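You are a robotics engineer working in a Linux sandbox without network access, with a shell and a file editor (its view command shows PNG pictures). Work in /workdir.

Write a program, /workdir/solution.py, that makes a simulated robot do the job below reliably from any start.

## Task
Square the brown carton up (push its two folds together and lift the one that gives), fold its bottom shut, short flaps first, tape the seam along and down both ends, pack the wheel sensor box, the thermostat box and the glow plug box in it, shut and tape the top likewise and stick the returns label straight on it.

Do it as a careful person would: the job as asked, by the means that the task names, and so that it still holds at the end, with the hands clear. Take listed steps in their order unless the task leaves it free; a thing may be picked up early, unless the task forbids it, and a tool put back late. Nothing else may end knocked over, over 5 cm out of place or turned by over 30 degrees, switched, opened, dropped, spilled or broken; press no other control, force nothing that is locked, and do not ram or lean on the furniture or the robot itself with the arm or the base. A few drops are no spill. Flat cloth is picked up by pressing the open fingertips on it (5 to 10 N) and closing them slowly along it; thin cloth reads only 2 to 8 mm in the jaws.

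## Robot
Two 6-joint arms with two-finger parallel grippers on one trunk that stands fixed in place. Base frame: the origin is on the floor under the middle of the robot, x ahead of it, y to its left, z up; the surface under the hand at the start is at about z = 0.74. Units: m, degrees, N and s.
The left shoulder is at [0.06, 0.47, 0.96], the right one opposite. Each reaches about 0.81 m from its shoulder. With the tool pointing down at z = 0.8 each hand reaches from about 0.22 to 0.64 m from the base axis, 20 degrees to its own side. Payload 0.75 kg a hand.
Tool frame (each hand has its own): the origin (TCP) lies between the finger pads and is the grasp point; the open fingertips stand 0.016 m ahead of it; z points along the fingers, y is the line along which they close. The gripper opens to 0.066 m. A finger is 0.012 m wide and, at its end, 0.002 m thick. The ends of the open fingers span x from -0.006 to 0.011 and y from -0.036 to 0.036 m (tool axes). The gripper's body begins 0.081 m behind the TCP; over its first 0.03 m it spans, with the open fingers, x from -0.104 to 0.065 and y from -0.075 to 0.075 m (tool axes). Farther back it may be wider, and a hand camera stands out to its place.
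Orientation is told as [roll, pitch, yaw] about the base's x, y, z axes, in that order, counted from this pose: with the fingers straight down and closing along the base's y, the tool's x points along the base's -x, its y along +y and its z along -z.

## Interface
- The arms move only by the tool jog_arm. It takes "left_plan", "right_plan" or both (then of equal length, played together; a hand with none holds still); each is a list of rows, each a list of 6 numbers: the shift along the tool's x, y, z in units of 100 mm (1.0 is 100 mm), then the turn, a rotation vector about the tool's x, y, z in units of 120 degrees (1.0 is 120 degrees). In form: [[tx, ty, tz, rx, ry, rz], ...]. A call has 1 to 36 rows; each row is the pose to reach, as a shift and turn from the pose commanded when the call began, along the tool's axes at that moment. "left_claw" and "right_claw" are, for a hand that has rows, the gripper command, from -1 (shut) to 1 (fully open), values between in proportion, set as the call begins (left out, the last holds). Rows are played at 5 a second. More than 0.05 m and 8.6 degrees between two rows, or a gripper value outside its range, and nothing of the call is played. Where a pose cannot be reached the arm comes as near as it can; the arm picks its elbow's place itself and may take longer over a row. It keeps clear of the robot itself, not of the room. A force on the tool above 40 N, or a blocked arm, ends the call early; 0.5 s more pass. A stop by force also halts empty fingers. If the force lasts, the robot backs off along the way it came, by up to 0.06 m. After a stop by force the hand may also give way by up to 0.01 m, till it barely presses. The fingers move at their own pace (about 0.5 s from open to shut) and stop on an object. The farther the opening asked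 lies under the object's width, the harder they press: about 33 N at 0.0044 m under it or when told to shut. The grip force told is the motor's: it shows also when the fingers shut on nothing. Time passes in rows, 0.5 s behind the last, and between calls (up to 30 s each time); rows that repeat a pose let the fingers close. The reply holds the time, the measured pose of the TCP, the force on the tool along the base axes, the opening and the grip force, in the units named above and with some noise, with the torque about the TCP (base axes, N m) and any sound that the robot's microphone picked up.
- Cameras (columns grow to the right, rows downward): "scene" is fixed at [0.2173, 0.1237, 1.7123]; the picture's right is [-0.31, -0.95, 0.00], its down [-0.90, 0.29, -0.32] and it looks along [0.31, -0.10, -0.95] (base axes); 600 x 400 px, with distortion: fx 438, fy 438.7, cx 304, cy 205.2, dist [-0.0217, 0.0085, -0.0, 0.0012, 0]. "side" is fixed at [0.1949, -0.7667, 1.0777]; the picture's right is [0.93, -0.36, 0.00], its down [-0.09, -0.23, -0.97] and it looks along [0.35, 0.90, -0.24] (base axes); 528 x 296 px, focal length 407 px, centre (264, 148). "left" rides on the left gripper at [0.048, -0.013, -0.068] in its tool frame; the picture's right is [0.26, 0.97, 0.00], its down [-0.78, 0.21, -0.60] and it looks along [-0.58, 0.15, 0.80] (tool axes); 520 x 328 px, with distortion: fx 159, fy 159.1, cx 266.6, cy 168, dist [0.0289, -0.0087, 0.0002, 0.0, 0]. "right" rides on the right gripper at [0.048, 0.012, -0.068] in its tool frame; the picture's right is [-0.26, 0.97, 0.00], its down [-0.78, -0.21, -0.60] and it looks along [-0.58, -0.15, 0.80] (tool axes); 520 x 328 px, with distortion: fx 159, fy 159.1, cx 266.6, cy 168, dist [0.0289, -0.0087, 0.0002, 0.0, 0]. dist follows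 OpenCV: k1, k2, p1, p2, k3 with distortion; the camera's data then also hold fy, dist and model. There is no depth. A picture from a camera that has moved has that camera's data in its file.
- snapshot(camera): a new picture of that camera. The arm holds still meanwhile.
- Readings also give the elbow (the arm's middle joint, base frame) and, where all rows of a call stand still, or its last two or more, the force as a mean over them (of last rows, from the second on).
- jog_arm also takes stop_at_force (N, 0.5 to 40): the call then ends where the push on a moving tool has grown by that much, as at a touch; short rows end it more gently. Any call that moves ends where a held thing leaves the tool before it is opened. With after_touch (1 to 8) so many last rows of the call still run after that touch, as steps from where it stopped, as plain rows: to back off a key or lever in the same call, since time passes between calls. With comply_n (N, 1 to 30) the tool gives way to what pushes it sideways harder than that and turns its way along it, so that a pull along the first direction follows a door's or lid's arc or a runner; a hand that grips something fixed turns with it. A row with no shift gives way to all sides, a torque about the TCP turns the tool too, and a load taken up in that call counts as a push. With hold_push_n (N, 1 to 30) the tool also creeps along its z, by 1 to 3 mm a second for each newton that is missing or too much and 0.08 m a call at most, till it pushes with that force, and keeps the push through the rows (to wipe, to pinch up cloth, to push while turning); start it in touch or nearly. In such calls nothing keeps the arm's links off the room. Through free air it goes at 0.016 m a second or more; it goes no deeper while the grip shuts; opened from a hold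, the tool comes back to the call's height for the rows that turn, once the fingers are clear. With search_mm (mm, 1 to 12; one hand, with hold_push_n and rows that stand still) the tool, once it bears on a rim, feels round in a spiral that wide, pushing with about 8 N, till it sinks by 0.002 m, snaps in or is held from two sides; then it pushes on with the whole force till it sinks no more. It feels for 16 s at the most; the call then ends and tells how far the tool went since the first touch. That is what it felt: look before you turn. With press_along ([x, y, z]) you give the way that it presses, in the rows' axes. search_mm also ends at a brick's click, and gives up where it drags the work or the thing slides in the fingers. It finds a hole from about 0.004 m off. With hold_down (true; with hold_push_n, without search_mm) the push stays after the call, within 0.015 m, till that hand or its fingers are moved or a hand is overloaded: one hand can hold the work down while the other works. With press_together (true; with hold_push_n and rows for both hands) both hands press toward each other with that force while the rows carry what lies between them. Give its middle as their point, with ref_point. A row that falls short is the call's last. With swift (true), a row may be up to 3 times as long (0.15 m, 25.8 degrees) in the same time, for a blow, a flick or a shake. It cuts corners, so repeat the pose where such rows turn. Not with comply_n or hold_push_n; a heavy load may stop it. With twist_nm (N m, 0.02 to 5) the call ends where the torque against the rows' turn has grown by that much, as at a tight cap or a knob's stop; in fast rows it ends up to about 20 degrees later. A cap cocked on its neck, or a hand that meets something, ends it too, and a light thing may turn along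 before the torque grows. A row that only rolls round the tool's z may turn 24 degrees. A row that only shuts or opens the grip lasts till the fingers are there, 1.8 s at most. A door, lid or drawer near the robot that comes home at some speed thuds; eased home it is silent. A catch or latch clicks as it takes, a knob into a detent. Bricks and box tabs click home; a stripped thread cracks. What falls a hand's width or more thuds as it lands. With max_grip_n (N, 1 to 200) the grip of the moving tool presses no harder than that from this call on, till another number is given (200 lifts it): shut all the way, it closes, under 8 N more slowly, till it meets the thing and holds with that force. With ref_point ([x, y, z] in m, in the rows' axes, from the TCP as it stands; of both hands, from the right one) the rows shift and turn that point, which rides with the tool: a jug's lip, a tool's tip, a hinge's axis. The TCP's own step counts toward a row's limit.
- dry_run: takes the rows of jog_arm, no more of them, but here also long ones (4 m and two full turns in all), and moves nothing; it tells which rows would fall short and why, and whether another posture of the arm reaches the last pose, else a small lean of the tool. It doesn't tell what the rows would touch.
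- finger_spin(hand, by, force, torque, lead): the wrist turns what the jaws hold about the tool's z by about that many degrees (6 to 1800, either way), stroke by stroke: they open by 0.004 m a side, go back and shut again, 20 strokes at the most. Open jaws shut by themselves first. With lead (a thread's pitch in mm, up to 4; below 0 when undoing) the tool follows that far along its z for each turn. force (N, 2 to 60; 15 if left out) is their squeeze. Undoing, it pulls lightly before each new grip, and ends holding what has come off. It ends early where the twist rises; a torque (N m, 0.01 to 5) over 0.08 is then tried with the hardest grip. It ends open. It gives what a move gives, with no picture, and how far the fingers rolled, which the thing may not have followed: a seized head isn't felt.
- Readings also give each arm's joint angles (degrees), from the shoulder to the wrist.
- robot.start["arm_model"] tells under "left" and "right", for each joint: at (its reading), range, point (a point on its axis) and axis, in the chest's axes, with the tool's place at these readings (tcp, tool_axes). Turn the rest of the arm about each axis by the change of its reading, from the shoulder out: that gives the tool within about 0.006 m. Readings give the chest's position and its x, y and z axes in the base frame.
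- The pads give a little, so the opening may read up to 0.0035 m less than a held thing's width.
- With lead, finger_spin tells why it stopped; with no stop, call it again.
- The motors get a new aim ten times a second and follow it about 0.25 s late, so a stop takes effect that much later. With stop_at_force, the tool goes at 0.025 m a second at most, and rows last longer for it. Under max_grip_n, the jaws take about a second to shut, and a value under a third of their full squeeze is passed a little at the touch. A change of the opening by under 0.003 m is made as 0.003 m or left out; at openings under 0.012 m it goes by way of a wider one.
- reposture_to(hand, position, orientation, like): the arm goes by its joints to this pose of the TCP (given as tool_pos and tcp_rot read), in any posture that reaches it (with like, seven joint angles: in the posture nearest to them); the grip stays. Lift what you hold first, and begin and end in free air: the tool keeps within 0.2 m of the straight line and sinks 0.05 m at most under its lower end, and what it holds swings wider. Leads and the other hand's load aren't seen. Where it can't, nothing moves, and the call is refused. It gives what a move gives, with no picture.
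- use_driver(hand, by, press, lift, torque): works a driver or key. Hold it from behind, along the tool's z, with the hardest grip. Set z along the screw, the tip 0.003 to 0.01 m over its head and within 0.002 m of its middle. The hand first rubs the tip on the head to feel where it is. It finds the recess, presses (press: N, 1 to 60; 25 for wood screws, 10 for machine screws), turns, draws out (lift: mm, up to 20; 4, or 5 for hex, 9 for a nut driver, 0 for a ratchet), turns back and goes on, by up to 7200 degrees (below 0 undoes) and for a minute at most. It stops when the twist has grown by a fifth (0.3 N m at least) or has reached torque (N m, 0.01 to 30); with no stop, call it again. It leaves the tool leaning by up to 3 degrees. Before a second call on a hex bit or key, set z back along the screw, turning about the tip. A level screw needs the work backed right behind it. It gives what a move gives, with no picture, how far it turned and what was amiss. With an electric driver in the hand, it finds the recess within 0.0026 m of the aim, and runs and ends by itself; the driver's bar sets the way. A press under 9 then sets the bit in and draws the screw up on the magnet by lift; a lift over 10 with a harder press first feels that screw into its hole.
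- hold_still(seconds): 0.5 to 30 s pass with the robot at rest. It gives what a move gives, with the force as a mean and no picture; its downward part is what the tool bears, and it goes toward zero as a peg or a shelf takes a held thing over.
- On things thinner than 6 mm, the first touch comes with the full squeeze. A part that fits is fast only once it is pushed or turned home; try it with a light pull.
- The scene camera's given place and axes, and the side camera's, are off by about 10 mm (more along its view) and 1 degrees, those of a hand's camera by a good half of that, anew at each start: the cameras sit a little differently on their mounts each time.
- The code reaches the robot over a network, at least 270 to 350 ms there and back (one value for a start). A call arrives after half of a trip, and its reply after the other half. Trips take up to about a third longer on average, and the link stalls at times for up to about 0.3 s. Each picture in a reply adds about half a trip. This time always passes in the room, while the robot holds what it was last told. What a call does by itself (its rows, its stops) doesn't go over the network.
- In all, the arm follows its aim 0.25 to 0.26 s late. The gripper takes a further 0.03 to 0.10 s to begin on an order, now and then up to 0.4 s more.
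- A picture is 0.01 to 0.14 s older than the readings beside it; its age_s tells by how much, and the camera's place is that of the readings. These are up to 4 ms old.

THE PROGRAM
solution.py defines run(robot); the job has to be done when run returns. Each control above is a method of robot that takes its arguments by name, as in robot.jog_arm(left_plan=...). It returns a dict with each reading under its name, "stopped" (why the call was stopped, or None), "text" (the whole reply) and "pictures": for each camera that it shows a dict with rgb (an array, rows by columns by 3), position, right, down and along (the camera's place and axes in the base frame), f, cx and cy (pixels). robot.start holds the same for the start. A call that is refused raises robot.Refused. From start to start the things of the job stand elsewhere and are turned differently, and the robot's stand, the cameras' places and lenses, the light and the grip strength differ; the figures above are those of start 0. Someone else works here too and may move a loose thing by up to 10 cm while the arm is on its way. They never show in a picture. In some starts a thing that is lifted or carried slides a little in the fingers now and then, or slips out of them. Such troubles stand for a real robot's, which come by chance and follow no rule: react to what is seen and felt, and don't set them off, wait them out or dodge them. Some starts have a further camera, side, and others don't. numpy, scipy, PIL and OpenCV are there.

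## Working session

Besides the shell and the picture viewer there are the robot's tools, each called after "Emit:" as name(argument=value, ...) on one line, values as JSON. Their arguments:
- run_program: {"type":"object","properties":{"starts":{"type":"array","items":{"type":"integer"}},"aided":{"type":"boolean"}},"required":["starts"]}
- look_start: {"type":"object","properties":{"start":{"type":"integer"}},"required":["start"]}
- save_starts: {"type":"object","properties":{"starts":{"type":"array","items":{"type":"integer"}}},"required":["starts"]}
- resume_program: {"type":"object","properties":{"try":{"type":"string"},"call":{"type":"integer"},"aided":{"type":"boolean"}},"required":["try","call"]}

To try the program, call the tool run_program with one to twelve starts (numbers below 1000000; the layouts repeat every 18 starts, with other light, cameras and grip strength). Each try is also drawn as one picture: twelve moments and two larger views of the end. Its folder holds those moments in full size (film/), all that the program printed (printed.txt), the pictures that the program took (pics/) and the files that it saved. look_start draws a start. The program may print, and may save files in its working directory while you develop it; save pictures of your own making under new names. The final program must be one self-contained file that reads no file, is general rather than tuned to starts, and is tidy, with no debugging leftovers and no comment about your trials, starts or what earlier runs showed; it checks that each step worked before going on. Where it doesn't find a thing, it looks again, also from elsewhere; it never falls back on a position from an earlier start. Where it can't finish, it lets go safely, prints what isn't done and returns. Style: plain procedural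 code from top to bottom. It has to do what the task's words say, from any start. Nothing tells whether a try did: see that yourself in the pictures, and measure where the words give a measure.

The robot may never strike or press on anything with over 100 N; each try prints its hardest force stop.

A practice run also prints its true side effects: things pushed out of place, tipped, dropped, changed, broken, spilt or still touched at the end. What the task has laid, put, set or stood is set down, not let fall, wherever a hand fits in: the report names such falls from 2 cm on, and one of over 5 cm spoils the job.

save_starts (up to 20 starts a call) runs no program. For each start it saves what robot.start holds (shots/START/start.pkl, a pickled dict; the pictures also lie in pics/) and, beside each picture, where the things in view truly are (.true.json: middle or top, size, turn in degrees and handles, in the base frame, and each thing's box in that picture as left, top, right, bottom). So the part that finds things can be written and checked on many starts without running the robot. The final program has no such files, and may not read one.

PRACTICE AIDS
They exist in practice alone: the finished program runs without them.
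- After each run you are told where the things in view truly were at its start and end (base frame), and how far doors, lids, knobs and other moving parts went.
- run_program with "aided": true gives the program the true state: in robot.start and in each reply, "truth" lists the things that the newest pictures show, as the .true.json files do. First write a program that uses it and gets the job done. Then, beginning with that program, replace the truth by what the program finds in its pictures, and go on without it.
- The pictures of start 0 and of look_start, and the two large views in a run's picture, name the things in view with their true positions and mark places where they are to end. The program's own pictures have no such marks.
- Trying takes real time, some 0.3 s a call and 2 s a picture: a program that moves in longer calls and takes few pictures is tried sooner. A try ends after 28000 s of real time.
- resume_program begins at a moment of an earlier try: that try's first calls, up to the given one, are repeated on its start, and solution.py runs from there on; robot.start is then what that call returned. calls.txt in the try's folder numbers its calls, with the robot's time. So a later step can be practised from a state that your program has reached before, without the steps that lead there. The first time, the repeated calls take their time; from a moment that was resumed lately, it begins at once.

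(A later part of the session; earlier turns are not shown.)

```bash
cd /workdir && cat src/0_geometry.py src/1_things.py src/2_arm.py
```

```text
"""Square up, tape, pack, shut and label a returns carton with two arms."""
from collections import namedtuple
from functools import cache, partial
from itertools import groupby, product
from types import SimpleNamespace

import cv2
import numpy as np
from scipy.ndimage import maximum_filter
from scipy.spatial.transform import Rotation

# ---------------------------------------------------------------- geometry
# Lengths are in m and angles in degrees. A pose is a pair (position, rotation matrix).

X, Y, Z = np.eye(3)
SIDE = {"left": 1, "right": -1}
DOWN = np.diag([-1.0, 1.0, -1.0])
BENCH = 0.74
norm = np.linalg.norm


class Trouble(Exception):
    """A step did not go as planned."""


def vec(*parts):
    return np.array(parts, float)


def unit(v):
    return v / norm(v, axis=-1, keepdims=True)


def sin(deg):
    return np.sin(np.radians(deg))


def cos(deg):
    return np.cos(np.radians(deg))


def heading(v):
    return np.degrees(np.arctan2(v[1], v[0]))


def wrap(deg, period=360):
    return (deg + period / 2) % period - period / 2


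def spin(axis, deg=1.0):
    return Rotation.from_rotvec(np.multiply.outer(deg, axis), degrees=True).as_matrix()


def turn_between(a, b):
    """The rotation vector, in the axes of a, that turns a into b."""
    return Rotation.from_matrix(a.T @ b).as_rotvec(degrees=True)


def alike(a, b, leeway=1.0):
    return norm(a[0] - b[0]) < 0.014 * leeway and norm(turn_between(a[1], b[1])) < 10 * leeway


def blend(a, b, share):
    return a[0] + (b[0] - a[0]) * share, a[1] @ spin(turn_between(a[1], b[1]), share)


def compose(a, b):
    """Pose b, given in the axes of pose a, in the axes that a is given in."""
    return a[0] + a[1] @ b[0], a[1] @ b[1]


def inverse(a):
    return -a[0] @ a[1], a[1].T


def shifted(pose, shift):
    return pose[0] + shift, pose[1]


def pointing(azimuth, dip, roll=0):
    """Tool axes with the fingers along an azimuth, dipped below level, and the camera under them."""
    return spin(Z, azimuth) @ spin(Y, dip - 90) @ DOWN @ spin(Z, roll)


def tip_at(point, axes, x=0.0, y=0.0):
    """The tool pose that puts the spot (x, y) of the fingertips' plane on a point."""
    return point - axes @ vec(x, y, 0.016), axes
# ---------------------------------------------------------------- the things
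# A thing is a list of blocks in its own axes. Its state holds its place, its roll, pitch and yaw,
# and the angles of its creases. The state of a held thing counts from the tool.

LONG, WIDE, TALL, FLAP, BOARD = 0.24, 0.17, 0.101, 0.086, 0.0037
END, FLANK = (LONG + BOARD) / 2, (WIDE + BOARD) / 2
LONG_HINGE, SHORT_HINGE = TALL / 2, TALL / 2 - 0.004
WALL, LID = END + BOARD / 2, LONG_HINGE + BOARD / 2
ROLLER = 0.012
BOXES = {"wheel sensor box": ("teal", vec(0.095, 0.052, 0.036)),
         "thermostat box": ("orange", vec(0.075, 0.055, 0.04)),
         "glow plug box": ("purple", vec(0.11, 0.046, 0.028))}
# Where a state holds what. Each end of the carton lists its two short flaps, then its two long ones.
PITCH, YAW, SHEAR = 4, 5, 6
FLAPS = {-1: [7, 8, 9, 10], 1: [11, 12, 13, 14]}

Block = namedtuple("Block", "middle half colour axes sides", defaults=(None, np.eye(3), 4))


def carton_blocks(state):
    """Eight flaps and four walls. The seam runs along y and the top faces z."""
    slant = vec(-sin(state[SHEAR]), -cos(state[SHEAR]), 0)
    sides = [(-s * slant, WIDE, s * Y * LONG / 2, SHORT_HINGE) for s in (1, -1)]
    sides += [(s * Y, LONG, s * slant * WIDE / 2, LONG_HINGE) for s in (-1, 1)]
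    walls, flaps = [], []
    for along, width, inside, hinge in sides:
        axes = np.c_[along, -Z, np.cross(Z, along)]
        walls.append(Block(inside + axes[:, 2] * BOARD / 2, vec(width / 2, hinge, BOARD / 2), "brown", axes))
    for end in FLAPS:
        for wall, angle in zip(walls, state[FLAPS[end]]):
            axes = wall.axes @ spin(X, end * angle)
            middle = wall.middle + end * (Z * wall.half[1] - axes[:, 1] * FLAP / 2)
            flaps.append(Block(middle, vec(wall.half[0] - 0.0025, FLAP / 2, BOARD / 2), "brown", axes))
    return flaps + walls


def gun_blocks(_):
    """Hub, roll, handle and roller. The roller is at the origin and the handle runs along x."""
    return [Block(vec(0.1025, 0.06, 0), vec(0.036, 0.036, 0.025), "red", sides=24),
            Block(vec(0.1025, 0.06, 0), vec(0.0543, 0.0543, 0.0238), "orange", sides=24),
            Block(vec(0.2265, 0.033, 0), vec(0.065, 0.0096, 0.0155), "red"),
            Block(vec(0.003, 0.006, 0), vec(0.017, 0.02, 0.029))]


def label_blocks(_):
    return [Block(vec(0, 0, 0), vec(0.057, 0.038, 0.0002), "white")]


def feeder_blocks(_):
    return [Block(vec(0, 0, 0), vec(0.058, 0.059, 0.036), "slate")]


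def leaflet_blocks(_):
    """The leaning board, from the middle of its lower edge."""
    axes = spin(Y, -60)
    return [Block(axes[:, 0] * 0.1515 + Z * 0.004, vec(0.1515, 0.2105, 0.001), "white", axes)]


def box_blocks(name, state):
    """A box; of one that lies in the carton, only its top, as its sides are in the dark there."""
    colour, size = BOXES[name]
    if state[2] - size[2] / 2 > BENCH + BOARD:
        return [Block(Z * size / 2, size / 2 * (1, 1, 0.01), colour)]
    return [Block(vec(0, 0, 0), size / 2, colour)]


SHAPES = {"carton": carton_blocks, "gun": gun_blocks, "label": label_blocks, "feeder": feeder_blocks,
          "leaflet": leaflet_blocks, **{name: partial(box_blocks, name) for name in BOXES}}


def thing(shape, *state):
    return SimpleNamespace(shape=shape, state=vec(*state), holder=None, home=None)


def pose_of(state):
    return state[:3].copy(), Rotation.from_euler("xyz", state[3:6], degrees=True).as_matrix()


def set_pose(state, pose):
    state[:6] = *pose[0], *Rotation.from_matrix(pose[1]).as_euler("xyz", degrees=True)


def resting_height(name, state):
    """How high a thing's origin is when, turned as in a state, it has its lowest corner on the bench."""
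    up = pose_of(state)[1][2]
    return BENCH - min(block.middle @ up - abs(up @ block.axes) @ block.half for block in SHAPES[name](state))


def on_bench(name, state):
    state = vec(*state)
    state[2] = resting_height(name, state)
    return state


things = {}
job = SimpleNamespace(placed=[], failures=0)
# ---------------------------------------------------------------- the arms

LINKS = np.array([[0, 0, 0], [0.05955, 0, 0.3], [0, 0, 0.3], [0, 0, 0], [0, 0, 0], [0, 0, 0.1997]])
ROWS = 36
LOW = vec(-175, -104, 2, -175, -105, -175)
HIGH = vec(175, 70, 160, 175, 126, 175)
LEVERS = vec(1.5, 1.5, 1.2, 0.8, 1, 0.8)
# Balls (x, y, z, radius) in tool axes that cover the hand's body and one shut finger.
BODY = np.array([[-0.08, 0, -0.112, 0.033], [-0.045, 0, -0.12, 0.028], [0.048, 0, -0.08, 0.026],
                 [0, 0.033, -0.108, 0.03], [0, -0.033, -0.108, 0.03], [0, 0, -0.148, 0.042],
                 [0, 0, -0.197, 0.036]])
FINGER = np.array([[0, 0.002, 0.01, 0.005], [0.003, 0.005, -0.01, 0.009],
                   [0.008, 0.01, -0.035, 0.015], [0.008, 0.019, -0.066, 0.025]])

arm = {hand: SimpleNamespace(
    q=None,                  # the joint readings that the last move was meant to give
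    aim=None,                # the joint angles of the commanded pose
    lag=np.zeros(6),         # on which side of its friction each joint rests, -1 to 1
    fix=np.zeros(12),        # offsets of the joints, and shift (mm) and turn of the camera
    weight=0.0,              # of what is held, N
    held=np.zeros((0, 4)),   # balls that cover what is held, the first at its middle
) for hand in SIDE}
link = SimpleNamespace(robot=None, now={}, heard="")
TRUNK = Block(vec(0, 0, 0.5), vec(0.178, 0.7, 0.338))
FIXTURES = {"bench": Block(vec(0.7, 0, BENCH - 0.1), vec(0.53, 1, 0.1)),
            "rack": Block(vec(0, 0.9, 1), vec(0.5, 0.3, 1))}


def call(control, **arguments):
    reply = getattr(link.robot, control)(**arguments)
    link.now.update(reply)
    link.heard += "".join(line for line in reply["text"].splitlines() if line.startswith("heard"))
    return reply


def shoulder(hand):
    return vec(0.06, 0.47 * SIDE[hand], 0.96)


def chain(hand, q):
    """The joints' points and the TCP, the joints' axes, and the tool's axes, for one or many postures."""
    roll = -SIDE[hand] * Z
    points, axes, frame = [shoulder(hand) + 0 * q[..., :3]], [], np.eye(3)
    for i, axis in enumerate((roll, Y, Y, roll, Y, roll)):
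        frame = frame @ spin(axis, q[..., i])
        axes.append(frame @ axis)
        points.append(points[-1] + frame @ LINKS[i])
    return points, axes, frame


def tool(hand, q):
    points, _, frame = chain(hand, q)
    return points[-1], frame


def postures(hand, pose):
    """The two postures that give a tool pose, or none."""
    wrist = pose[0] - pose[1] @ LINKS[5] - shoulder(hand)
    span, upper, fore = norm(wrist), norm(LINKS[1]), norm(LINKS[2])
    if span >= upper + fore:
        return []
    crook = np.degrees(np.arctan2(LINKS[1, 0], LINKS[1, 2]))
    elbow = np.degrees(np.arccos((span**2 - upper**2 - fore**2) / (2 * upper * fore))) + crook
    lean = np.degrees(np.arccos(wrist[2] / span)
                      - np.arccos((span**2 + upper**2 - fore**2) / (2 * upper * span))) - crook
    m = (spin(Z, heading(wrist)) @ spin(Y, lean + elbow)).T @ pose[1]
    a, b, c = heading(m[:, 2]), np.degrees(np.arccos(min(m[2, 2], 1))), heading(m[2] * [-1, 1, 0])
    s = -SIDE[hand]
    return [vec(s * heading(wrist), lean, elbow, s * wrap(a + k), b * cos(k), s * wrap(c + k)) for k in (0, 180)]


def posture_near(hand, pose, q):
    found = [q + wrap(other - q) for other in postures(hand, pose)]
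    if not found:
        raise Trouble(f"a pose is out of the {hand} hand's reach")
    return min(found, key=lambda other: abs(other - q).sum())


def read_pose(hand):
    angles = link.now[hand + "_tcp_rot"]
    return vec(*link.now[hand + "_tool_pos"]), Rotation.from_euler("xyz", angles, degrees=True).as_matrix() @ DOWN


def read_joints(hand):
    """The joint readings, refined by the finer reading of the tool's pose."""
    coarse = np.delete(link.now[hand + "_joint angles"], 2)
    return posture_near(hand, read_pose(hand), coarse) if postures(hand, read_pose(hand)) else coarse


def opening(hand):
    return link.now[hand + "_opening"]


def actual(hand):
    """Where the tool is."""
    return tool(hand, read_joints(hand) + arm[hand].fix[:6])


def meant_joints(hand):
    return arm[hand].q + arm[hand].fix[:6]


def meant(hand, shift=0):
    """Where the tool was last sent, or a pose shifted from there."""
    position, axes = tool(hand, meant_joints(hand))
    return position + shift, axes


def gravity(hand, q):
    """The torque that the weights of an arm and its load put on each joint."""
    points, axes, frame = chain(hand, q)
    weights = [(1, 7.8, (points[1] + points[2]) / 2), (2, 7.8, (points[2] + points[3]) / 2),
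               (4, 9.8, points[4] + frame[:, 2] * 0.08)]
    weights += [(5, arm[hand].weight, points[6] + frame @ ball[:3]) for ball in arm[hand].held[:1]]
    return vec(*[sum(weight * np.cross(axes[j], middle - points[j])[2]
                     for last, weight, middle in weights if j <= last) for j in range(6)])


def aim_for(hand, q, lag):
    """The joint angles to aim at so that the soft joints, with their sag and friction, come to read q."""
    torque = gravity(hand, q)
    sag = torque * vec(0, 0.18, 0.08, 0.5, 0.35, 0.5)
    friction = vec(0.19, 0.54, 0.14, 0.2, 0.25, 0.2) + abs(torque) * vec(0, 0.075, 0.075, 0.1, 0.15, 0)
    return q + sag + lag * friction


def settle(hand):
    """Take the readings of a hand that hangs free as the start of its next move."""
    arm[hand].q = read_joints(hand)
    arm[hand].aim = aim_for(hand, arm[hand].q, arm[hand].lag)


def rows_between(hand, aim, end):
    """How many rows a step takes. A heavily loaded shoulder stalls unless it lifts slowly."""
    a, b = tool(hand, aim), tool(hand, end)
    fastest = np.interp(abs(gravity(hand, aim)[1]), (10.5, 11.7, 12.5), (9, 2, 0.35))
    return 1 + int(max(norm(b[0] - a[0]) / 0.047, norm(turn_between(a[1], b[1])) / 8.2, (aim - end)[1] / fastest))


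def follow(paths, **options):
    """Play lists of postures, one for each hand, as rows."""
    rows = {hand: [(arm[hand].q, arm[hand].lag, arm[hand].aim)] for hand in paths}
    for step in zip(*paths.values()):
        ends = {}
        for hand, q in zip(paths, step):
            q = q - arm[hand].fix[:6]
            before, lag, aim = rows[hand][-1]
            lag = np.clip(lag + (q - before) / 0.08, -1, 1)
            ends[hand] = q, lag, aim, aim_for(hand, q, lag)
        parts = max(rows_between(hand, *ends[hand][2:]) for hand in paths)
        for hand, (q, lag, aim, end) in ends.items():
            rows[hand] += [(q, lag, between) for between in np.linspace(aim, end, parts + 1)[1:]]
    for first in range(1, max(map(len, rows.values())), ROWS):
        for hand in paths:
            origin, frame = tool(hand, arm[hand].aim)
            poses = [tool(hand, aim) for _, _, aim in rows[hand][first:first + ROWS]]
            options[hand + "_plan"] = [np.r_[(position - origin) @ frame * 10, turn_between(frame, axes) / 120].tolist()
                                       for position, axes in poses]
        reply = call("jog_arm", **options)
        if reply["stopped"] or "out of reach" in reply["text"]:
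            for hand in paths:
                arm[hand].lag = -np.tanh(gravity(hand, read_joints(hand)))
                settle(hand)
            raise Trouble(reply["stopped"] or "a move fell short")
        for hand in paths:
            arm[hand].q, arm[hand].lag, arm[hand].aim = rows[hand][first:first + ROWS][-1]


def swing(hand, path):
    """Follow postures with one arm. Rows cannot take the wrist through straight, so there it goes by its joints."""
    path = [q for q in path[:-1] if abs(q - arm[hand].fix[:6])[4] > 4] + [path[-1]]
    for side, part in groupby(path, key=lambda q: q[4] > arm[hand].fix[4]):
        part = list(part)
        if side != (arm[hand].q[4] > 0):
            q = part[0] - arm[hand].fix[:6]
            aim = aim_for(hand, q, arm[hand].lag)
            position, axes = tool(hand, aim)
            call("reposture_to", hand=hand, position=position.tolist(), like=np.insert(q, 2, 0).tolist(),
                 orientation=Rotation.from_matrix(axes @ DOWN).as_euler("xyz", degrees=True).tolist())
            arm[hand].q, arm[hand].aim = q, aim
        follow({hand: part})


def claw(width):
    return float(np.clip(width / 0.033 - 1, -1, 1))


def move(ways, step=0.02, turn=6, pause=0, free=False, jaws=None, **options):
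    """Take one hand or both along straight lines through a pose or a list of poses.

    With free, the hands are known to end in free air. jaws is the opening to set.
    """
    paths = {hand: [meant_joints(hand)] for hand in ways}
    for stage in zip(*[way if isinstance(way, list) else [way] for way in ways.values()]):
        legs = {hand: (tool(hand, paths[hand][-1]), pose) for hand, pose in zip(ways, stage)}
        count = 1 + int(max(max(norm(b[0] - a[0]) / step, norm(turn_between(a[1], b[1])) / turn)
                            for a, b in legs.values()))
        for (hand, (a, b)), k in product(legs.items(), range(count)):
            paths[hand].append(posture_near(hand, blend(a, b, (k + 1) / count), paths[hand][-1]))
    if jaws is not None:
        options.update({hand + "_claw": claw(jaws) for hand in ways})
    follow({hand: path[1:] + path[-1:] * pause for hand, path in paths.items()}, **options)
    if free:
        for hand in ways:
            settle(hand)


def balls(hand, q, jaws=None):
    """Middles and radii of balls that cover the forearm, the hand and its load, for many postures."""
    finger = FINGER + vec(0, (opening(hand) if jaws is None else jaws) / 2, 0, 0)
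    local = np.vstack([BODY, finger, finger * [1, -1, 1, 1], arm[hand].held])
    points, _, frames = chain(hand, q)
    forearm = np.stack([points[3] + (points[2] - points[3]) * k / 6 for k in range(1, 7)], axis=1)
    middles = points[6][:, None] + np.einsum("nij,kj->nki", frames, local[:, :3])
    return np.concatenate([middles, forearm], axis=1), np.r_[local[:, 3], [0.032] * 6]


def place(name, joints=None):
    """The pose of a thing; of a held one, with its arm at these joint readings or else where it was sent."""
    pose, hand = pose_of(things[name].state), things[name].holder
    if hand is None:
        return pose
    return compose(tool(hand, (joints[hand] if joints else arm[hand].q) + arm[hand].fix[:6]), pose)


def blocks(name, joints=None):
    """The blocks of a thing or fixture in the base frame."""
    if name in FIXTURES:
        return [FIXTURES[name]]
    position, axes = place(name, joints)
    return [block._replace(middle=position + axes @ block.middle, axes=axes @ block.axes)
            for block in things[name].shape(things[name].state)]


def distance(points, block):
    beyond = abs((points - block.middle) @ block.axes) - block.half
    return norm(np.maximum(beyond, 0), axis=-1) + np.minimum(beyond.max(axis=-1), 0)


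def gaps(hand, q, jaws=None, ignore=()):
    """For many postures, the gap to each block around and to the robot, which judges its trunk by the readings."""
    middles, radii = balls(hand, q, jaws)
    around = [*FIXTURES, *[name for name in things if not things[name].holder]]
    found = [distance(middles, block) for name in around if name not in ignore for block in blocks(name)]
    found.append(distance(balls(hand, q - arm[hand].fix[:6], jaws)[0], TRUNK))
    found.append(norm(middles - shoulder(hand) + Z * 0.04, axis=2) - 0.11)
    for other in SIDE:
        if other != hand and other not in ignore:
            theirs, sizes = balls(other, meant_joints(other)[None])
            found.append((norm(middles[:, :, None] - theirs, axis=3) - sizes).min(axis=2) - 0.012)
    return (np.array(found) - radii).min(axis=2).T


def postures_along(hand, poses, start):
    path = [start]
    for pose in poses:
        path.append(posture_near(hand, pose, path[-1]))
    return np.array(path[1:])


def best_posture(hand, poses, jaws=None, ignore=()):
    """The posture from which a hand best gets through some poses, and the room it has (below 0: none)."""
    dense = poses[:1] + [blend(a, b, k / 3) for a, b in zip(poses, poses[1:]) for k in (1, 2, 3)]
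    found = [(None, -np.inf)]
    if all(postures(hand, pose) for pose in dense):
        for start in sorted(postures(hand, poses[0]), key=lambda q: norm(q - arm[hand].q)):
            path = postures_along(hand, dense, start)
            read = path - arm[hand].fix[:6]
            spare = min((read - LOW).min() - 4, (HIGH - read).min() - 4, read[:, 2].min() - 22,
                        (read[:, 4] * np.sign(start[4])).min() - 5, (path[:, 4] * np.sign(start[4])).min() - 5)
            if spare > 0:
                found.append((start, min(0.012, spare / 400, gaps(hand, path, jaws, ignore).min())))
    return max(found, key=lambda pair: pair[1])


def room(hand, poses, jaws=None, touching=("carton",)):
    """How much room a hand has along some poses, apart from what it is meant to touch."""
    return best_posture(hand, poses, jaws, ("bench", *touching, *SIDE))[1]


def roomiest(hand, ways, jaws=None, touching=("carton",)):
    """The first of some ways that leaves a hand enough room, or else the best of them."""
    return max(ways, key=lambda way: min(room(hand, way, jaws, touching), 0.008))


def between_postures(a, b, step):
    """Postures from a to b. Where the wrist passes through straight, it alone moves."""
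    stops = [a, b]
    if a[4] * b[4] < 0:
        straight = a + (b - a) * a[4] / (a[4] - b[4])
        stops[1:1] = [straight + np.eye(6)[4] * np.clip(end[4], -8, 8) for end in (a, b)]
    return np.vstack([np.linspace(a, b, 2 + int(norm((b - a) * LEVERS) / step))[1:]
                      for a, b in zip(stops, stops[1:])])


def route(hand, start, end):
    """Postures through which an arm gets from start to end clear of everything: two trees grow till they meet."""
    least = np.minimum(0.02, gaps(hand, np.array([start, end])).min(axis=0) - 0.002)

    def clear(a, b):
        return (gaps(hand, between_postures(a, b, 2.5)) > least).all()

    def nearest(tree, q):
        return min(tree, key=lambda branch: norm((branch[-1] - q) * LEVERS))

    def cut_corners(path):
        path = np.vstack([path[0], *[np.linspace(a, b, 6)[1:] for a, b in zip(path, path[1:])]])
        kept = [0]
        while kept[-1] < len(path) - 1:
            ahead = (k for k in range(len(path) - 1, kept[-1], -1) if clear(path[kept[-1]], path[k]))
            kept.append(next((k for k in ahead if abs(path[k][4]) > 12 or k == len(path) - 1), kept[-1] // 5 * 5 + 5))
        return path[kept]

    if clear(start, end):
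        return [start, end]
    dice, trees, found = np.random.default_rng(int(link.now["time_s"])), ([[start]], [[end]]), []
    for count in range(2400):
        own, other = trees[count % 2], trees[1 - count % 2]
        aim = start + dice.uniform(-0.3, 1.3, 1).clip(0, 1) * (end - start)
        aim += dice.normal([0, -8, -3, 0, 0, 0], 12) * dice.uniform(1, 1.5 + count / 300)
        branch = nearest(own, aim)
        via = branch[-1] + (aim - branch[-1]) * min(1, dice.choice((8, 20, 60)) / norm(aim - branch[-1]))
        via = via.clip(LOW + [8, 8, 23, 8, 8, 8], HIGH - 6)
        if max(via[4] * np.sign([start[4], end[4]])) > 12 and clear(branch[-1], via):
            own.append(branch + [via])
            if clear(via, nearest(other, via)[-1]):
                found.append(cut_corners(cut_corners(nearest(trees[1], via) + nearest(trees[0], via)[::-1])[::-1]))
        if len(found) > 8 - count / 50 and found:
            return min(found, key=lambda path: norm(np.diff(path, axis=0) * LEVERS, axis=1).sum())
    raise Trouble(f"the {hand} arm finds no clear way")


def withdraw(hand):
    """Take a hand that is close to something straight away from it."""
    position, axes = meant(hand)
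    now = gaps(hand, meant_joints(hand)[None])[0]
    if now.min() > 0.015:
        return
    found = []
    for direction in (Z, -axes[:, 2], Z - axes[:, 2], *(spin(Z, np.arange(0, 360, 45)) @ vec(1, 0, 0.5))):
        way = [(position + unit(direction) * far, axes) for far in (0.005, 0.01, 0.02, 0.035, 0.05)]
        if postures(hand, way[-1]):
            path = postures_along(hand, way, meant_joints(hand))
            after = gaps(hand, path)
            worse = np.minimum(after - np.minimum(now, 0.005), 0).min()
            found.append((((path > LOW + 3) & (path < HIGH - 3)).all(), after[-1].min() + 5 * worse, way[-1]))
    move({hand: max(found, key=lambda option: option[:2])[2]}, step=0.008, free=True)


def travel(hand, end):
    """Bring an arm through free air to a posture, more slowly with a load."""
    if abs(meant_joints(hand) - end).max() > 10:
        withdraw(hand)
    stops = route(hand, meant_joints(hand), end)
    swing(hand, np.vstack([between_postures(a, b, 45 / (5 + arm[hand].weight)) for a, b in zip(stops, stops[1:])]))
    settle(hand)
    if abs(meant_joints(hand) - end).max() > 45:
        raise Trouble(f"the {hand} arm took another posture")


def set_jaws(hands, width, pause=3, **options):
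    move({hand: meant(hand) for hand in hands}, jaws=width, pause=pause, **options)


def grip(hands, force, least, most):
    """Shut the jaws, and open them again unless they stop on something of the expected width."""
    before = min(map(opening, hands))
    set_jaws(hands, 0, pause=9, max_grip_n=force)
    for hand in hands:
        if not least <= opening(hand) <= most:
            set_jaws(hands, before)
            raise Trouble(f"the {hand} hand got no proper grip")


def begin_way(hand, poses, jaws=None, touching=("carton",)):
    """Bring a hand to the first of some poses, in a posture that serves for them all."""
    end, space = best_posture(hand, poses, jaws, ("bench", *touching, *SIDE))
    if space < -0.004:
        raise Trouble(f"the {hand} hand has no room or reach for its work")
    if jaws is not None and abs(jaws - opening(hand)) > 0.003:
        withdraw(hand)
        set_jaws([hand], jaws, pause=2, max_grip_n=200)
    travel(hand, end)


def rest(hand):
    """Park a hand beside its shoulder, out of the scene camera's view of the bench."""
    pose = vec(0.24, 0.47 * SIDE[hand], 1.0), pointing(0, 85)
    if not alike(meant(hand), pose):
        begin_way(hand, [pose])


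def hold(hand, name, weight):
    """Note that a thing now rides with a hand."""
    state = things[name].state
    things[name].home, things[name].holder, arm[hand].weight = pose_of(state), hand, weight
    set_pose(state, compose(inverse(actual(hand)), pose_of(state)))
    position, axes = pose_of(state)
    cover = []
    for block in things[name].shape(state):
        radius, longest = np.median(block.half), block.half.argmax()
        ends = np.linspace(-1, 1, 1 + 2 * int(block.half.max() / radius / 1.3)) * (block.half.max() - 0.8 * radius)
        cover += [np.r_[position + axes @ (block.middle + block.axes[:, longest] * end), radius * 1.1]
                  for end in sorted(ends * (len(ends) > 1), key=abs)]
    arm[hand].held = np.array(cover)


def unhold(name):
    """Note that a thing no longer rides with its hand."""
    hand = things[name].holder
    set_pose(things[name].state, place(name))
    things[name].holder, arm[hand].weight, arm[hand].held = None, 0.0, np.zeros((0, 4))
```

```bash
cd /workdir && cat src/3_sight.py src/4_find.py
```

```text
# ---------------------------------------------------------------- seeing
# Things are found by laying the outlines of their blocks on the edges in the pictures.

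# Lowest and highest hue, saturation and brightness, once the bench's brown has been made neutral.
COLOURS = {"brown": ((22, 0.28, 0.08), (48, 1, 2)), "orange": ((13, 0.64, 0.07), (40, 1, 2)),
           "red": ((-15, 0.2, 0.12), (11, 1, 2)), "teal": ((160, 0.3, 0.05), (205, 1, 2)),
           "purple": ((245, 0.25, 0.1), (290, 1, 2)), "white": ((-60, 0, 0.55), (300, 0.2, 2)),
           "slate": ((170, 0.05, 0), (260, 0.7, 0.45)),
           "dark": ((-60, 0, 0), (300, 1, 0.12)), "grey": ((-60, 0, 0), (300, 0.25, 0.55))}
BROWN = vec(1, 0.8, 0.53)
scene_fix = np.zeros(6)


def snapshot(camera, shrink=1):
    """A new picture with all that is needed to measure in it. Shrinking sharpens what is too near to be in focus."""
    picture = call("snapshot", camera=camera)["pictures"][camera]
    rgb = cv2.resize(np.float32(picture["rgb"]) / 255, None, fx=1 / shrink, fy=1 / shrink, interpolation=cv2.INTER_AREA)
    rgb = cv2.GaussianBlur(rgb, (0, 0), 0.6)
    wood = rgb[cv2.inRange(cv2.cvtColor(rgb, cv2.COLOR_RGB2HSV), (20, 0.25, 0.2), (60, 0.62, 1)) > 0]
    if wood.size > rgb.size / 20:
        gain = BROWN / np.median(wood, axis=0)
        rgb *= gain / gain[1]
    hsv = cv2.cvtColor(rgb, cv2.COLOR_RGB2HSV)
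    hsv[..., 0] = (hsv[..., 0] + 60) % 360 - 60
    mount = vec(*picture["position"]), np.c_[picture["right"], picture["down"], picture["along"]]
    view = SimpleNamespace(
        camera=camera, mount=compose(inverse(read_pose(camera)), mount) if camera in SIDE else mount,
        focal=vec(picture["f"], picture.get("fy", picture["f"])) / shrink,
        centre=(vec(picture["cx"], picture["cy"]) + 0.5) / shrink - 0.5,
        lens=picture.get("dist", [0] * 4)[:4], joints={hand: read_joints(hand) for hand in SIDE},
        lab=cv2.cvtColor(rgb.clip(0, 1), cv2.COLOR_RGB2LAB) * np.float32([1, 1.5, 1.5]),
        shows={name: np.float32(cv2.inRange(hsv, *limits) > 0) for name, limits in COLOURS.items()})
    for lettered in ("teal", "purple"):
        solid = cv2.morphologyEx(view.shows[lettered], cv2.MORPH_OPEN, np.ones((3, 3)))
        view.shows[lettered] = np.maximum(view.shows[lettered], cv2.morphologyEx(solid, cv2.MORPH_CLOSE, np.ones((13, 13))))
    arms = arms_in(view) * np.maximum(view.shows["dark"], view.shows["grey"])
    view.free = 1 - cv2.dilate(cv2.erode(arms, np.ones((3, 3))), np.ones((1 + 8 // shrink,) * 2), borderValue=1)
    return view


def eye(view):
    """The pose of the camera that took a view."""
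    if view.camera not in SIDE:
        return compose(view.mount, (scene_fix[:3] / 1000, spin(scene_fix[3:])))
    fix = arm[view.camera].fix
    return compose(tool(view.camera, view.joints[view.camera] + fix[:6]),
                   (view.mount[0] + fix[6:9] / 1000, spin(fix[9:]) @ view.mount[1]))


def project(view, points):
    position, axes = eye(view)
    local = (points - position) @ axes
    x, y = np.moveaxis(local[..., :2] / np.maximum(local[..., 2:], 1e-3), -1, 0)
    (k1, k2, p1, p2), r2 = view.lens, np.minimum(x * x + y * y, 4.5)
    gain = 1 + r2 * (k1 + r2 * k2) + 2 * np.clip(p1 * y + p2 * x, -0.1, 0.1)
    return np.stack([x * gain + p2 * r2, y * gain + p1 * r2], axis=-1) * view.focal + view.centre


def sample(image, pixels):
    """An image's values at a list or a table of pixels; 0 outside it."""
    values = np.zeros(pixels.shape[:-1] + image.shape[2:], np.float32)
    if len(pixels):
        values.flat = cv2.remap(image, np.float32(pixels).reshape(len(pixels), -1, 2), None, cv2.INTER_LINEAR)
    return values


def arms_in(view):
    """A mask of where the arms may show."""
    position, axes = eye(view)
    rows, columns = view.lab.shape[:2]
    grid = (np.dstack(np.meshgrid(np.arange(2, columns, 4), np.arange(2, rows, 4))) - view.centre) / view.focal
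    rays = unit(np.dstack([grid, np.ones(grid.shape[:2])])) @ axes.T
    mask = np.zeros(grid.shape[:2], np.float32)
    for hand, q in view.joints.items():
        middles, radii = balls(hand, (q + arm[hand].fix[:6])[None])
        away = middles[0] - position
        along = np.maximum(rays @ away.T, 0)
        spans = norm(away, axis=1)
        mask[(spans**2 - along**2 < np.minimum(radii + 0.015, spans * 0.7)**2 * (spans > radii)).any(axis=2)] = 1
    return cv2.resize(mask, (columns, rows), interpolation=cv2.INTER_NEAREST)


@cache
def edge_spots(half, sides, spacing):
    """Spots along the edges of a block: place, direction and the two faces that meet there."""
    angles = np.arange(sides) * 360 / sides
    faces = spin(Z, angles) @ X / half
    corners = spin(Z, angles - 180 / sides) @ X * half / cos(180 / sides)
    spots = []
    for k in range(sides):
        up = Z * half[2]
        edges = [(corners[k - 1] + s * up, corners[k] + s * up, s * Z / half[2]) for s in (1, -1)]
        for a, b, face in edges + [(corners[k] - up, corners[k] + up, faces[k])]:
            count = round(norm(b - a) / spacing)
            spots += [(a + (b - a) * (i + 0.5) / count, unit(b - a), faces[k - 1], face) for i in range(count)]
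    return np.array(spots)


def ray_enters(position, rays, block):
    """At what multiple of their length some rays enter a block; infinite where they miss it."""
    start, steps = (position - block.middle) @ block.axes, rays @ block.axes + 1e-12
    enter = ((-np.sign(steps) * block.half - start) / steps).max(axis=1)
    leave = ((np.sign(steps) * block.half - start) / steps).min(axis=1)
    return np.where((enter < leave) & (leave > 0), enter, np.inf)


def outline(view, name):
    """The spots where the outline of a thing should show, with the way out of it in the picture."""
    position, parts, found = eye(view)[0], blocks(name, view.joints), []
    for index, block in enumerate(parts):
        spots = edge_spots(tuple(block.half), block.sides, 0.008 if norm(position - block.middle) > 0.1 else 0.002)
        facing = spots[:, 2:] @ ((position - block.middle) @ block.axes) > 1
        spots = spots[(facing[:, 0] != facing[:, 1]) & bool(block.colour)]
        found.append((np.full(len(spots), index), spots[:, 0] / block.half, *(spots.swapaxes(0, 1)[:2] @ block.axes.T)))
    part, local, out, along = map(np.concatenate, zip(*found))
    points = np.array([block.middle for block in parts])[part] + out
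    rays = points - position
    aside = unit(np.cross(rays, along))
    aside *= np.sign((aside * out).sum(axis=1, keepdims=True)) * norm(rays, axis=1, keepdims=True) / view.focal[0]
    keep = rays @ eye(view)[1][:, 2] > 0.02
    for index, block in enumerate(parts):
        parallel = np.array([abs(other.axes[:, 2] @ block.axes[:, 2]) > 0.95 for other in parts])[part]
        behind = (ray_enters(position, rays + aside, block) - 1) * norm(rays, axis=1)
        keep &= (part == index) | (behind > 0.05 * parallel * (name == "carton"))
    for block in [block for other in things if other != name for block in blocks(other, view.joints)]:
        keep &= ray_enters(position, rays, block) > 0.995
    pixels = project(view, points)
    normals = unit((project(view, points + along * 1e-4) - pixels)[:, ::-1] * [1, -1] + 1e-12)
    normals *= np.sign((normals * (project(view, points + aside) - pixels)).sum(axis=1, keepdims=True))
    return SimpleNamespace(part=part[keep], local=local[keep], points=points[keep], pixels=pixels[keep],
                           normals=normals[keep], colours=np.array([block.colour for block in parts])[part[keep]])


def contrast(view, pixels, normals, colour):
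    """How sharply a patch of a colour ends at some pixels, going along the normals."""
    across, along = (norm(sample(view.lab, pixels + step) - sample(view.lab, pixels - step), axis=-1)
                     for step in (normals * 0.7, normals[..., ::-1] * [0.7, -0.7]))
    inside, outside = (sample(view.shows[colour], pixels + normals * reach) for reach in (-1.5, 2))
    return np.maximum(across - along, 0) * inside * (1 - 0.9 * outside * (colour != "brown")) * sample(view.free, pixels)


def belief(strength):
    return strength**2 / (strength**2 + 6)


def match(view, name, window):
    """The outline's spots that the arms leave free, each with the edge found within some pixels of it."""
    spots = outline(view, name)
    free = sample(view.free, spots.pixels) > 0.5
    spots = SimpleNamespace(**{key: values[free] for key, values in vars(spots).items()})
    offsets = np.arange(-window, window + 0.1, 0.25 if window < 5 else 1)
    pixels = spots.pixels[:, None] + spots.normals[:, None] * offsets[:, None]
    strength = np.zeros(pixels.shape[:2])
    for colour in set(spots.colours):
        own = spots.colours == colour
        strength[own] = contrast(view, pixels[own], spots.normals[own, None], colour)
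    merit = belief(strength) * (strength >= maximum_filter(strength, (1, 7))) * np.exp(-(offsets / window)**2 / 2)
    spots.edges, spots.belief = pixels[np.arange(len(pixels)), merit.argmax(axis=1)], merit.max(axis=1)
    return spots


def agreement(views, name):
    """The share of a thing's outline that lies on edges. An outline that hardly shows counts for little."""
    beliefs = np.concatenate([match(view, name, 2).belief for view in views])
    return beliefs.sum() / (len(beliefs) + 6)


def fit(views, names, unknowns, windows):
    """Adjust unknowns, pairs of an array and how far off it may be, till the outlines lie on the edges."""
    slots = [(values, i, spreads[i]) for values, spreads in unknowns for i in np.flatnonzero(spreads)]
    gone = np.zeros(len(slots))

    def misses():
        parts = [Block(*map(np.array, zip(*blocks(name, views[0].joints)))) for name in names]
        found = []
        for view, matches in zip(views, marks):
            points = [block.middle[m.part] + np.einsum("nij,nj->ni", block.axes[m.part], m.local * block.half[m.part])
                      for block, m in zip(parts, matches)]
            found.append(project(view, np.concatenate(points)))
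        return ((np.concatenate(found) - edges) * normals).sum(axis=1)

    for window in windows:
        marks = [[match(view, name, window) for name in names] for view in views]
        edges, normals, beliefs = map(np.concatenate, zip(*[(m.edges, m.normals, m.belief) for row in marks for m in row]))
        now, slopes, step = misses(), [], np.zeros(len(slots))
        for values, i, spread in slots:
            values[i] += spread / 100
            slopes.append((misses() - now) * 100)
            values[i] -= spread / 100
        slopes = np.array(slopes)
        for _ in range(12):
            weighted = slopes * 0.3 * beliefs / (1 + ((now + step @ slopes) / (window / 3))**2) / (window / 2)**2
            step = -np.linalg.solve(weighted @ slopes.T + np.eye(len(slots)), weighted @ now + gone)
        gone += step
        for (values, i, spread), part in zip(slots, step):
            values[i] += spread * part


def search(view, name, reach):
    """The three states, within a reach in x, y and yaw, in which a thing's outline best suits a view."""
    state = things[name].state
    guess = state.copy()
    size = max(norm(block.middle) + norm(block.half) for block in things[name].shape(state))
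    xs, ys, yaws = (np.linspace(-limit, limit, 1 + 2 * int(limit / step + 0.5))
                    for limit, step in zip(reach, (0.007, 0.007, min(0.5 / size, 10))))
    shifts = np.stack(np.meshgrid(xs, ys, 0, indexing="ij"), axis=-1)[:, :, 0]
    grid = np.dstack(np.meshgrid(np.arange(view.lab.shape[1]), np.arange(view.lab.shape[0])))

    @cache
    def edge_map(colour, sector):
        edges = belief(contrast(view, grid, vec(cos(sector * 20), sin(sector * 20)), colour)) + 0.3 * (1 - view.free)
        return cv2.GaussianBlur(maximum_filter(cv2.blur(np.float32(edges), (2, 2)), 3), (0, 0), 1) - np.float32(0.3)

    scores = np.zeros((len(yaws), len(xs), len(ys)))
    for score, yaw in zip(scores, yaws):
        state[YAW] = guess[YAW] + yaw
        spots, first = outline(view, name), blocks(name)[0]
        likely = sample(cv2.blur(view.shows[first.colour], (15, 15)) + 1 - view.free, project(view, first.middle + shifts)) > 0.1
        chosen = slice(None, None, 1 + len(spots.points) // 120)
        for point, normal, colour in zip(spots.points[chosen], spots.normals[chosen], spots.colours[chosen]):
            values = sample(edge_map(colour, round(heading(normal) / 20) % 18), project(view, point + shifts[likely]))
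            score[likely] += values / len(spots.points[chosen])
    state[:] = guess
    peaks = np.argsort(-scores * (scores >= maximum_filter(scores, 5)), axis=None)[:3]
    return [guess + np.r_[shifts[i, j], 0, 0, yaws[k], 0 * guess[6:]] for k, i, j in zip(*np.unravel_index(peaks, scores.shape))]
# ---------------------------------------------------------------- finding the things

SURE = 0.55
# Where and how each thing is first looked for: a state, and how far in x, y and yaw it may be from that.
AREAS = {"carton": (on_bench("carton", [0.48, 0, 0, 0, 90, 0, 2] + [0] * 8), (0.2, 0.25, 45)),
         "gun": (on_bench("gun", [0.5, -0.45, 0, 180, 0, 90]), (0.3, 0.3, 70)),
         "label": (vec(0.45, -0.35, BENCH + 0.075, 0, 0, 0), (0.27, 0.27, 60)),
         "leaflet": (vec(0.75, 0, BENCH, 0, 0, 0), (0.22, 0.3, 35)),
         **{name: (on_bench(name, [0.5, 0.2, 0, 0, 0, 0]), (0.33, 0.5, 90)) for name in BOXES}}
# Viewpoints (x, y, z, azimuth, dip, roll) of the left hand; those of the right are their mirror images.
VIEWPOINTS = [(0.4, 0.4, 1.0, 0, 80, 0), (0.51, 0.31, 0.92, -120, 60, 0), (0.51, 0.16, 0.91, -120, 60, 0),
              (0.34, 0.04, 0.91, 0, 60, 0), (0.37, 0.03, 0.92, 0, 60, 90), (0.32, 0.06, 0.89, 0, 40, 180),
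              (0.33, 0.14, 0.89, 30, 40, 180), (0.47, 0.34, 0.9, -90, 40, 180), (0.51, 0.27, 0.93, -120, 60, 180)]


def scan_flaps(views, flaps):
    """Give some flaps the angles at which their outlines suit the views best."""
    state, angles, scores = things["carton"].state, np.arange(-26, 112, 4), []
    expected = state[flaps]
    for angle in angles:
        state[flaps] = angle
        merit = sum(np.bincount(m.part, m.belief - 0.45, 12) for m in [match(view, "carton", 3) for view in views])
        scores.append(merit[np.subtract(flaps, SHEAR + 1)] - abs(angle - expected) / 15)
    state[flaps] = angles[np.argmax(scores, axis=0)]


def polish(views, name):
    """Settle a thing's state on the edges near it, and tell how well it then agrees with the views."""
    state = things[name].state
    creases = 2 * (state[SHEAR:] < [180] + [80] * 8) * (state[SHEAR] > 10) if name == "carton" else []
    fit(views, [name], [(state, [0.01, 0.01, 0, 0, 0, 5, *creases])], (8, 5, 3, 2))
    return agreement(views, name)


def locate(views, name, guesses, reach, sure=SURE):
    """Give a thing the best state within reach of some guesses, if that is sure."""
    state, found = things[name].state, [(sure, things[name].state.copy())]
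    for guess in guesses:
        state[:] = guess
        for start in [guess] + search(views[0], name, reach):
            state[:] = start
            found.append((polish(views, name), state.copy()))
    score, state[:] = max(found, key=lambda pair: pair[0])
    return score > sure


def usual_reach(name):
    return 0.11, 0.11, 90 if name in BOXES else 30


def look(name, hands=(), guesses=None):
    """Find a thing anew, near where it is expected, and give the views that it was found in."""
    views = [snapshot(camera) for camera in ("scene", *hands)]
    guesses = guesses or [things[name].state.copy()]
    for view in sorted(views, key=lambda view: view.camera == "scene" and in_view(view, name) < 0.5):
        if locate([view] + [other for other in views if other is not view], name, guesses, usual_reach(name)):
            keep_track(views)
            return views
    raise Trouble(f"the {name} is not seen where it should be")


def keep_track(views):
    """Follow the things that wait on the bench, as they may have been moved."""
    for name in ("gun", "label", *BOXES):
        if not things[name].holder and name not in job.placed:
            showing = [view for view in views if in_view(view, name) > 0.7][:1]
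            if showing and agreement(showing, name) < SURE:
                locate(showing, name, [things[name].state.copy()], usual_reach(name), 0.65)
            if name == "label":
                place_feeder()


def in_view(view, name):
    """The share of a thing's outline that is in a picture and not behind an arm."""
    free = sample(view.free, outline(view, name).pixels)
    return free.sum() / max(len(free), 1)


def view_from(hand, viewpoint):
    """A list of the hand's view from a viewpoint; empty where there is no room."""
    x, y, z, azimuth, dip, roll = viewpoint
    way = [(vec(x, y * SIDE[hand], z), pointing(azimuth * SIDE[hand], dip, roll * SIDE[hand]))]
    if room(hand, way, 0.066, ()) < 0.01:
        return []
    begin_way(hand, way, 0.066, ())
    return [snapshot(hand)]


def hunt(name, guesses, reach):
    """Look for a thing with the arms out of the way, and then with the hands' cameras."""
    for hand in SIDE:
        rest(hand)
    found = locate([snapshot("scene")], name, guesses, reach)
    for hand in sorted(SIDE, key=lambda hand: -SIDE[hand] * guesses[0][1]):
        for viewpoint in (0.36, 0.4, 1.05, 0, 75, 0), (0.3, 0.28, 1.12, -50, 60, 0):
            if not found:
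                views = view_from(hand, viewpoint)
                found = views and locate(views, name, guesses, reach)
        rest(hand)
    if not found:
        raise Trouble(f"the {name} is not found")


def seek(name, guesses=None):
    """Find a thing anew while both hands are free."""
    guesses = guesses or [things[name].state.copy()]
    try:
        look(name, guesses=guesses)
    except Trouble:
        middle, reach = AREAS[name]
        hunt(name, *(([middle], reach) if name in BOXES else (guesses, (0.18, 0.18, 50))))


def approach(name, plan, jaws, touching=()):
    """Bring hands to the ways that a plan gives for a thing, and follow the thing if it moved meanwhile."""
    for _ in range(4):
        before, was = plan(), place(name)
        for hand, way in before.items():
            begin_way(hand, way, jaws, (name, *touching))
        look(name, before)
        ways = plan()
        if all(alike(ways[hand][0], way[0]) for hand, way in before.items()):
            return ways
        if alike(was, place(name), 0.25):
            return before
    raise Trouble(f"the {name} does not stay in its place")


def survey():
    """Find all things, and find the errors of the cameras and joints from many views of them."""
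    things.clear()
    for hand in SIDE:
        rest(hand)
    views = [snapshot("scene")]
    for name, (guess, reach) in AREAS.items():
        things[name] = thing(SHAPES[name], *guess)
        if not locate(views, name, [guess], reach):
            hunt(name, [guess], reach)
    for hand in SIDE:
        views += [view for viewpoint in VIEWPOINTS for view in view_from(hand, viewpoint)]
        rest(hand)
    errors = [(arm[hand].fix, [0.4, 0.4, 0.4, 3, 3, 3, 6, 6, 6, 0.5, 0.5, 0.5]) for hand in SIDE]
    places = [(found.state, [0.03, 0.03, 0, 0, 0, 3]) for found in things.values()]
    fit(views, list(things), errors + places + [(scene_fix, [12, 12, 20, 1, 1, 1])], (30, 30, 20, 20, 12, 8, 4, 3, 2, 2))
    if min(agreement(views, name) for name in things) < SURE:
        raise Trouble("the cameras do not agree on where the things are")
    place_feeder()


def place_feeder():
    position, axes = place("label")
    things["feeder"] = thing(feeder_blocks, *position + axes @ vec(0.026, 0, -0.038), 0, 0, heading(axes[:, 0]))


def look_in_hand(name, cameras=()):
    """See how a held thing sits between the fingers, in which it may have slid."""
    state, before, found = things[name].state, things[name].state.copy(), []
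    views = [snapshot(things[name].holder, 2), *map(snapshot, cameras)]
    for slide, tilt in product((0, -0.015, 0.015), (0, -10, 10)):
        set_pose(state, compose((X * slide, spin(Y, tilt)), pose_of(before)))
        fit(views, [name], [(state, [0.01, 0.0005, 0.015, 0.5, 5, 0.5])], (16, 12, 8, 4, 3))
        found.append((agreement(views, name), state.copy()))
    score, state[:] = max(found, key=lambda pair: pair[0])
    if score < 0.25:
        state[:] = before
        raise Trouble(f"the {name} is not seen in the hand")
```

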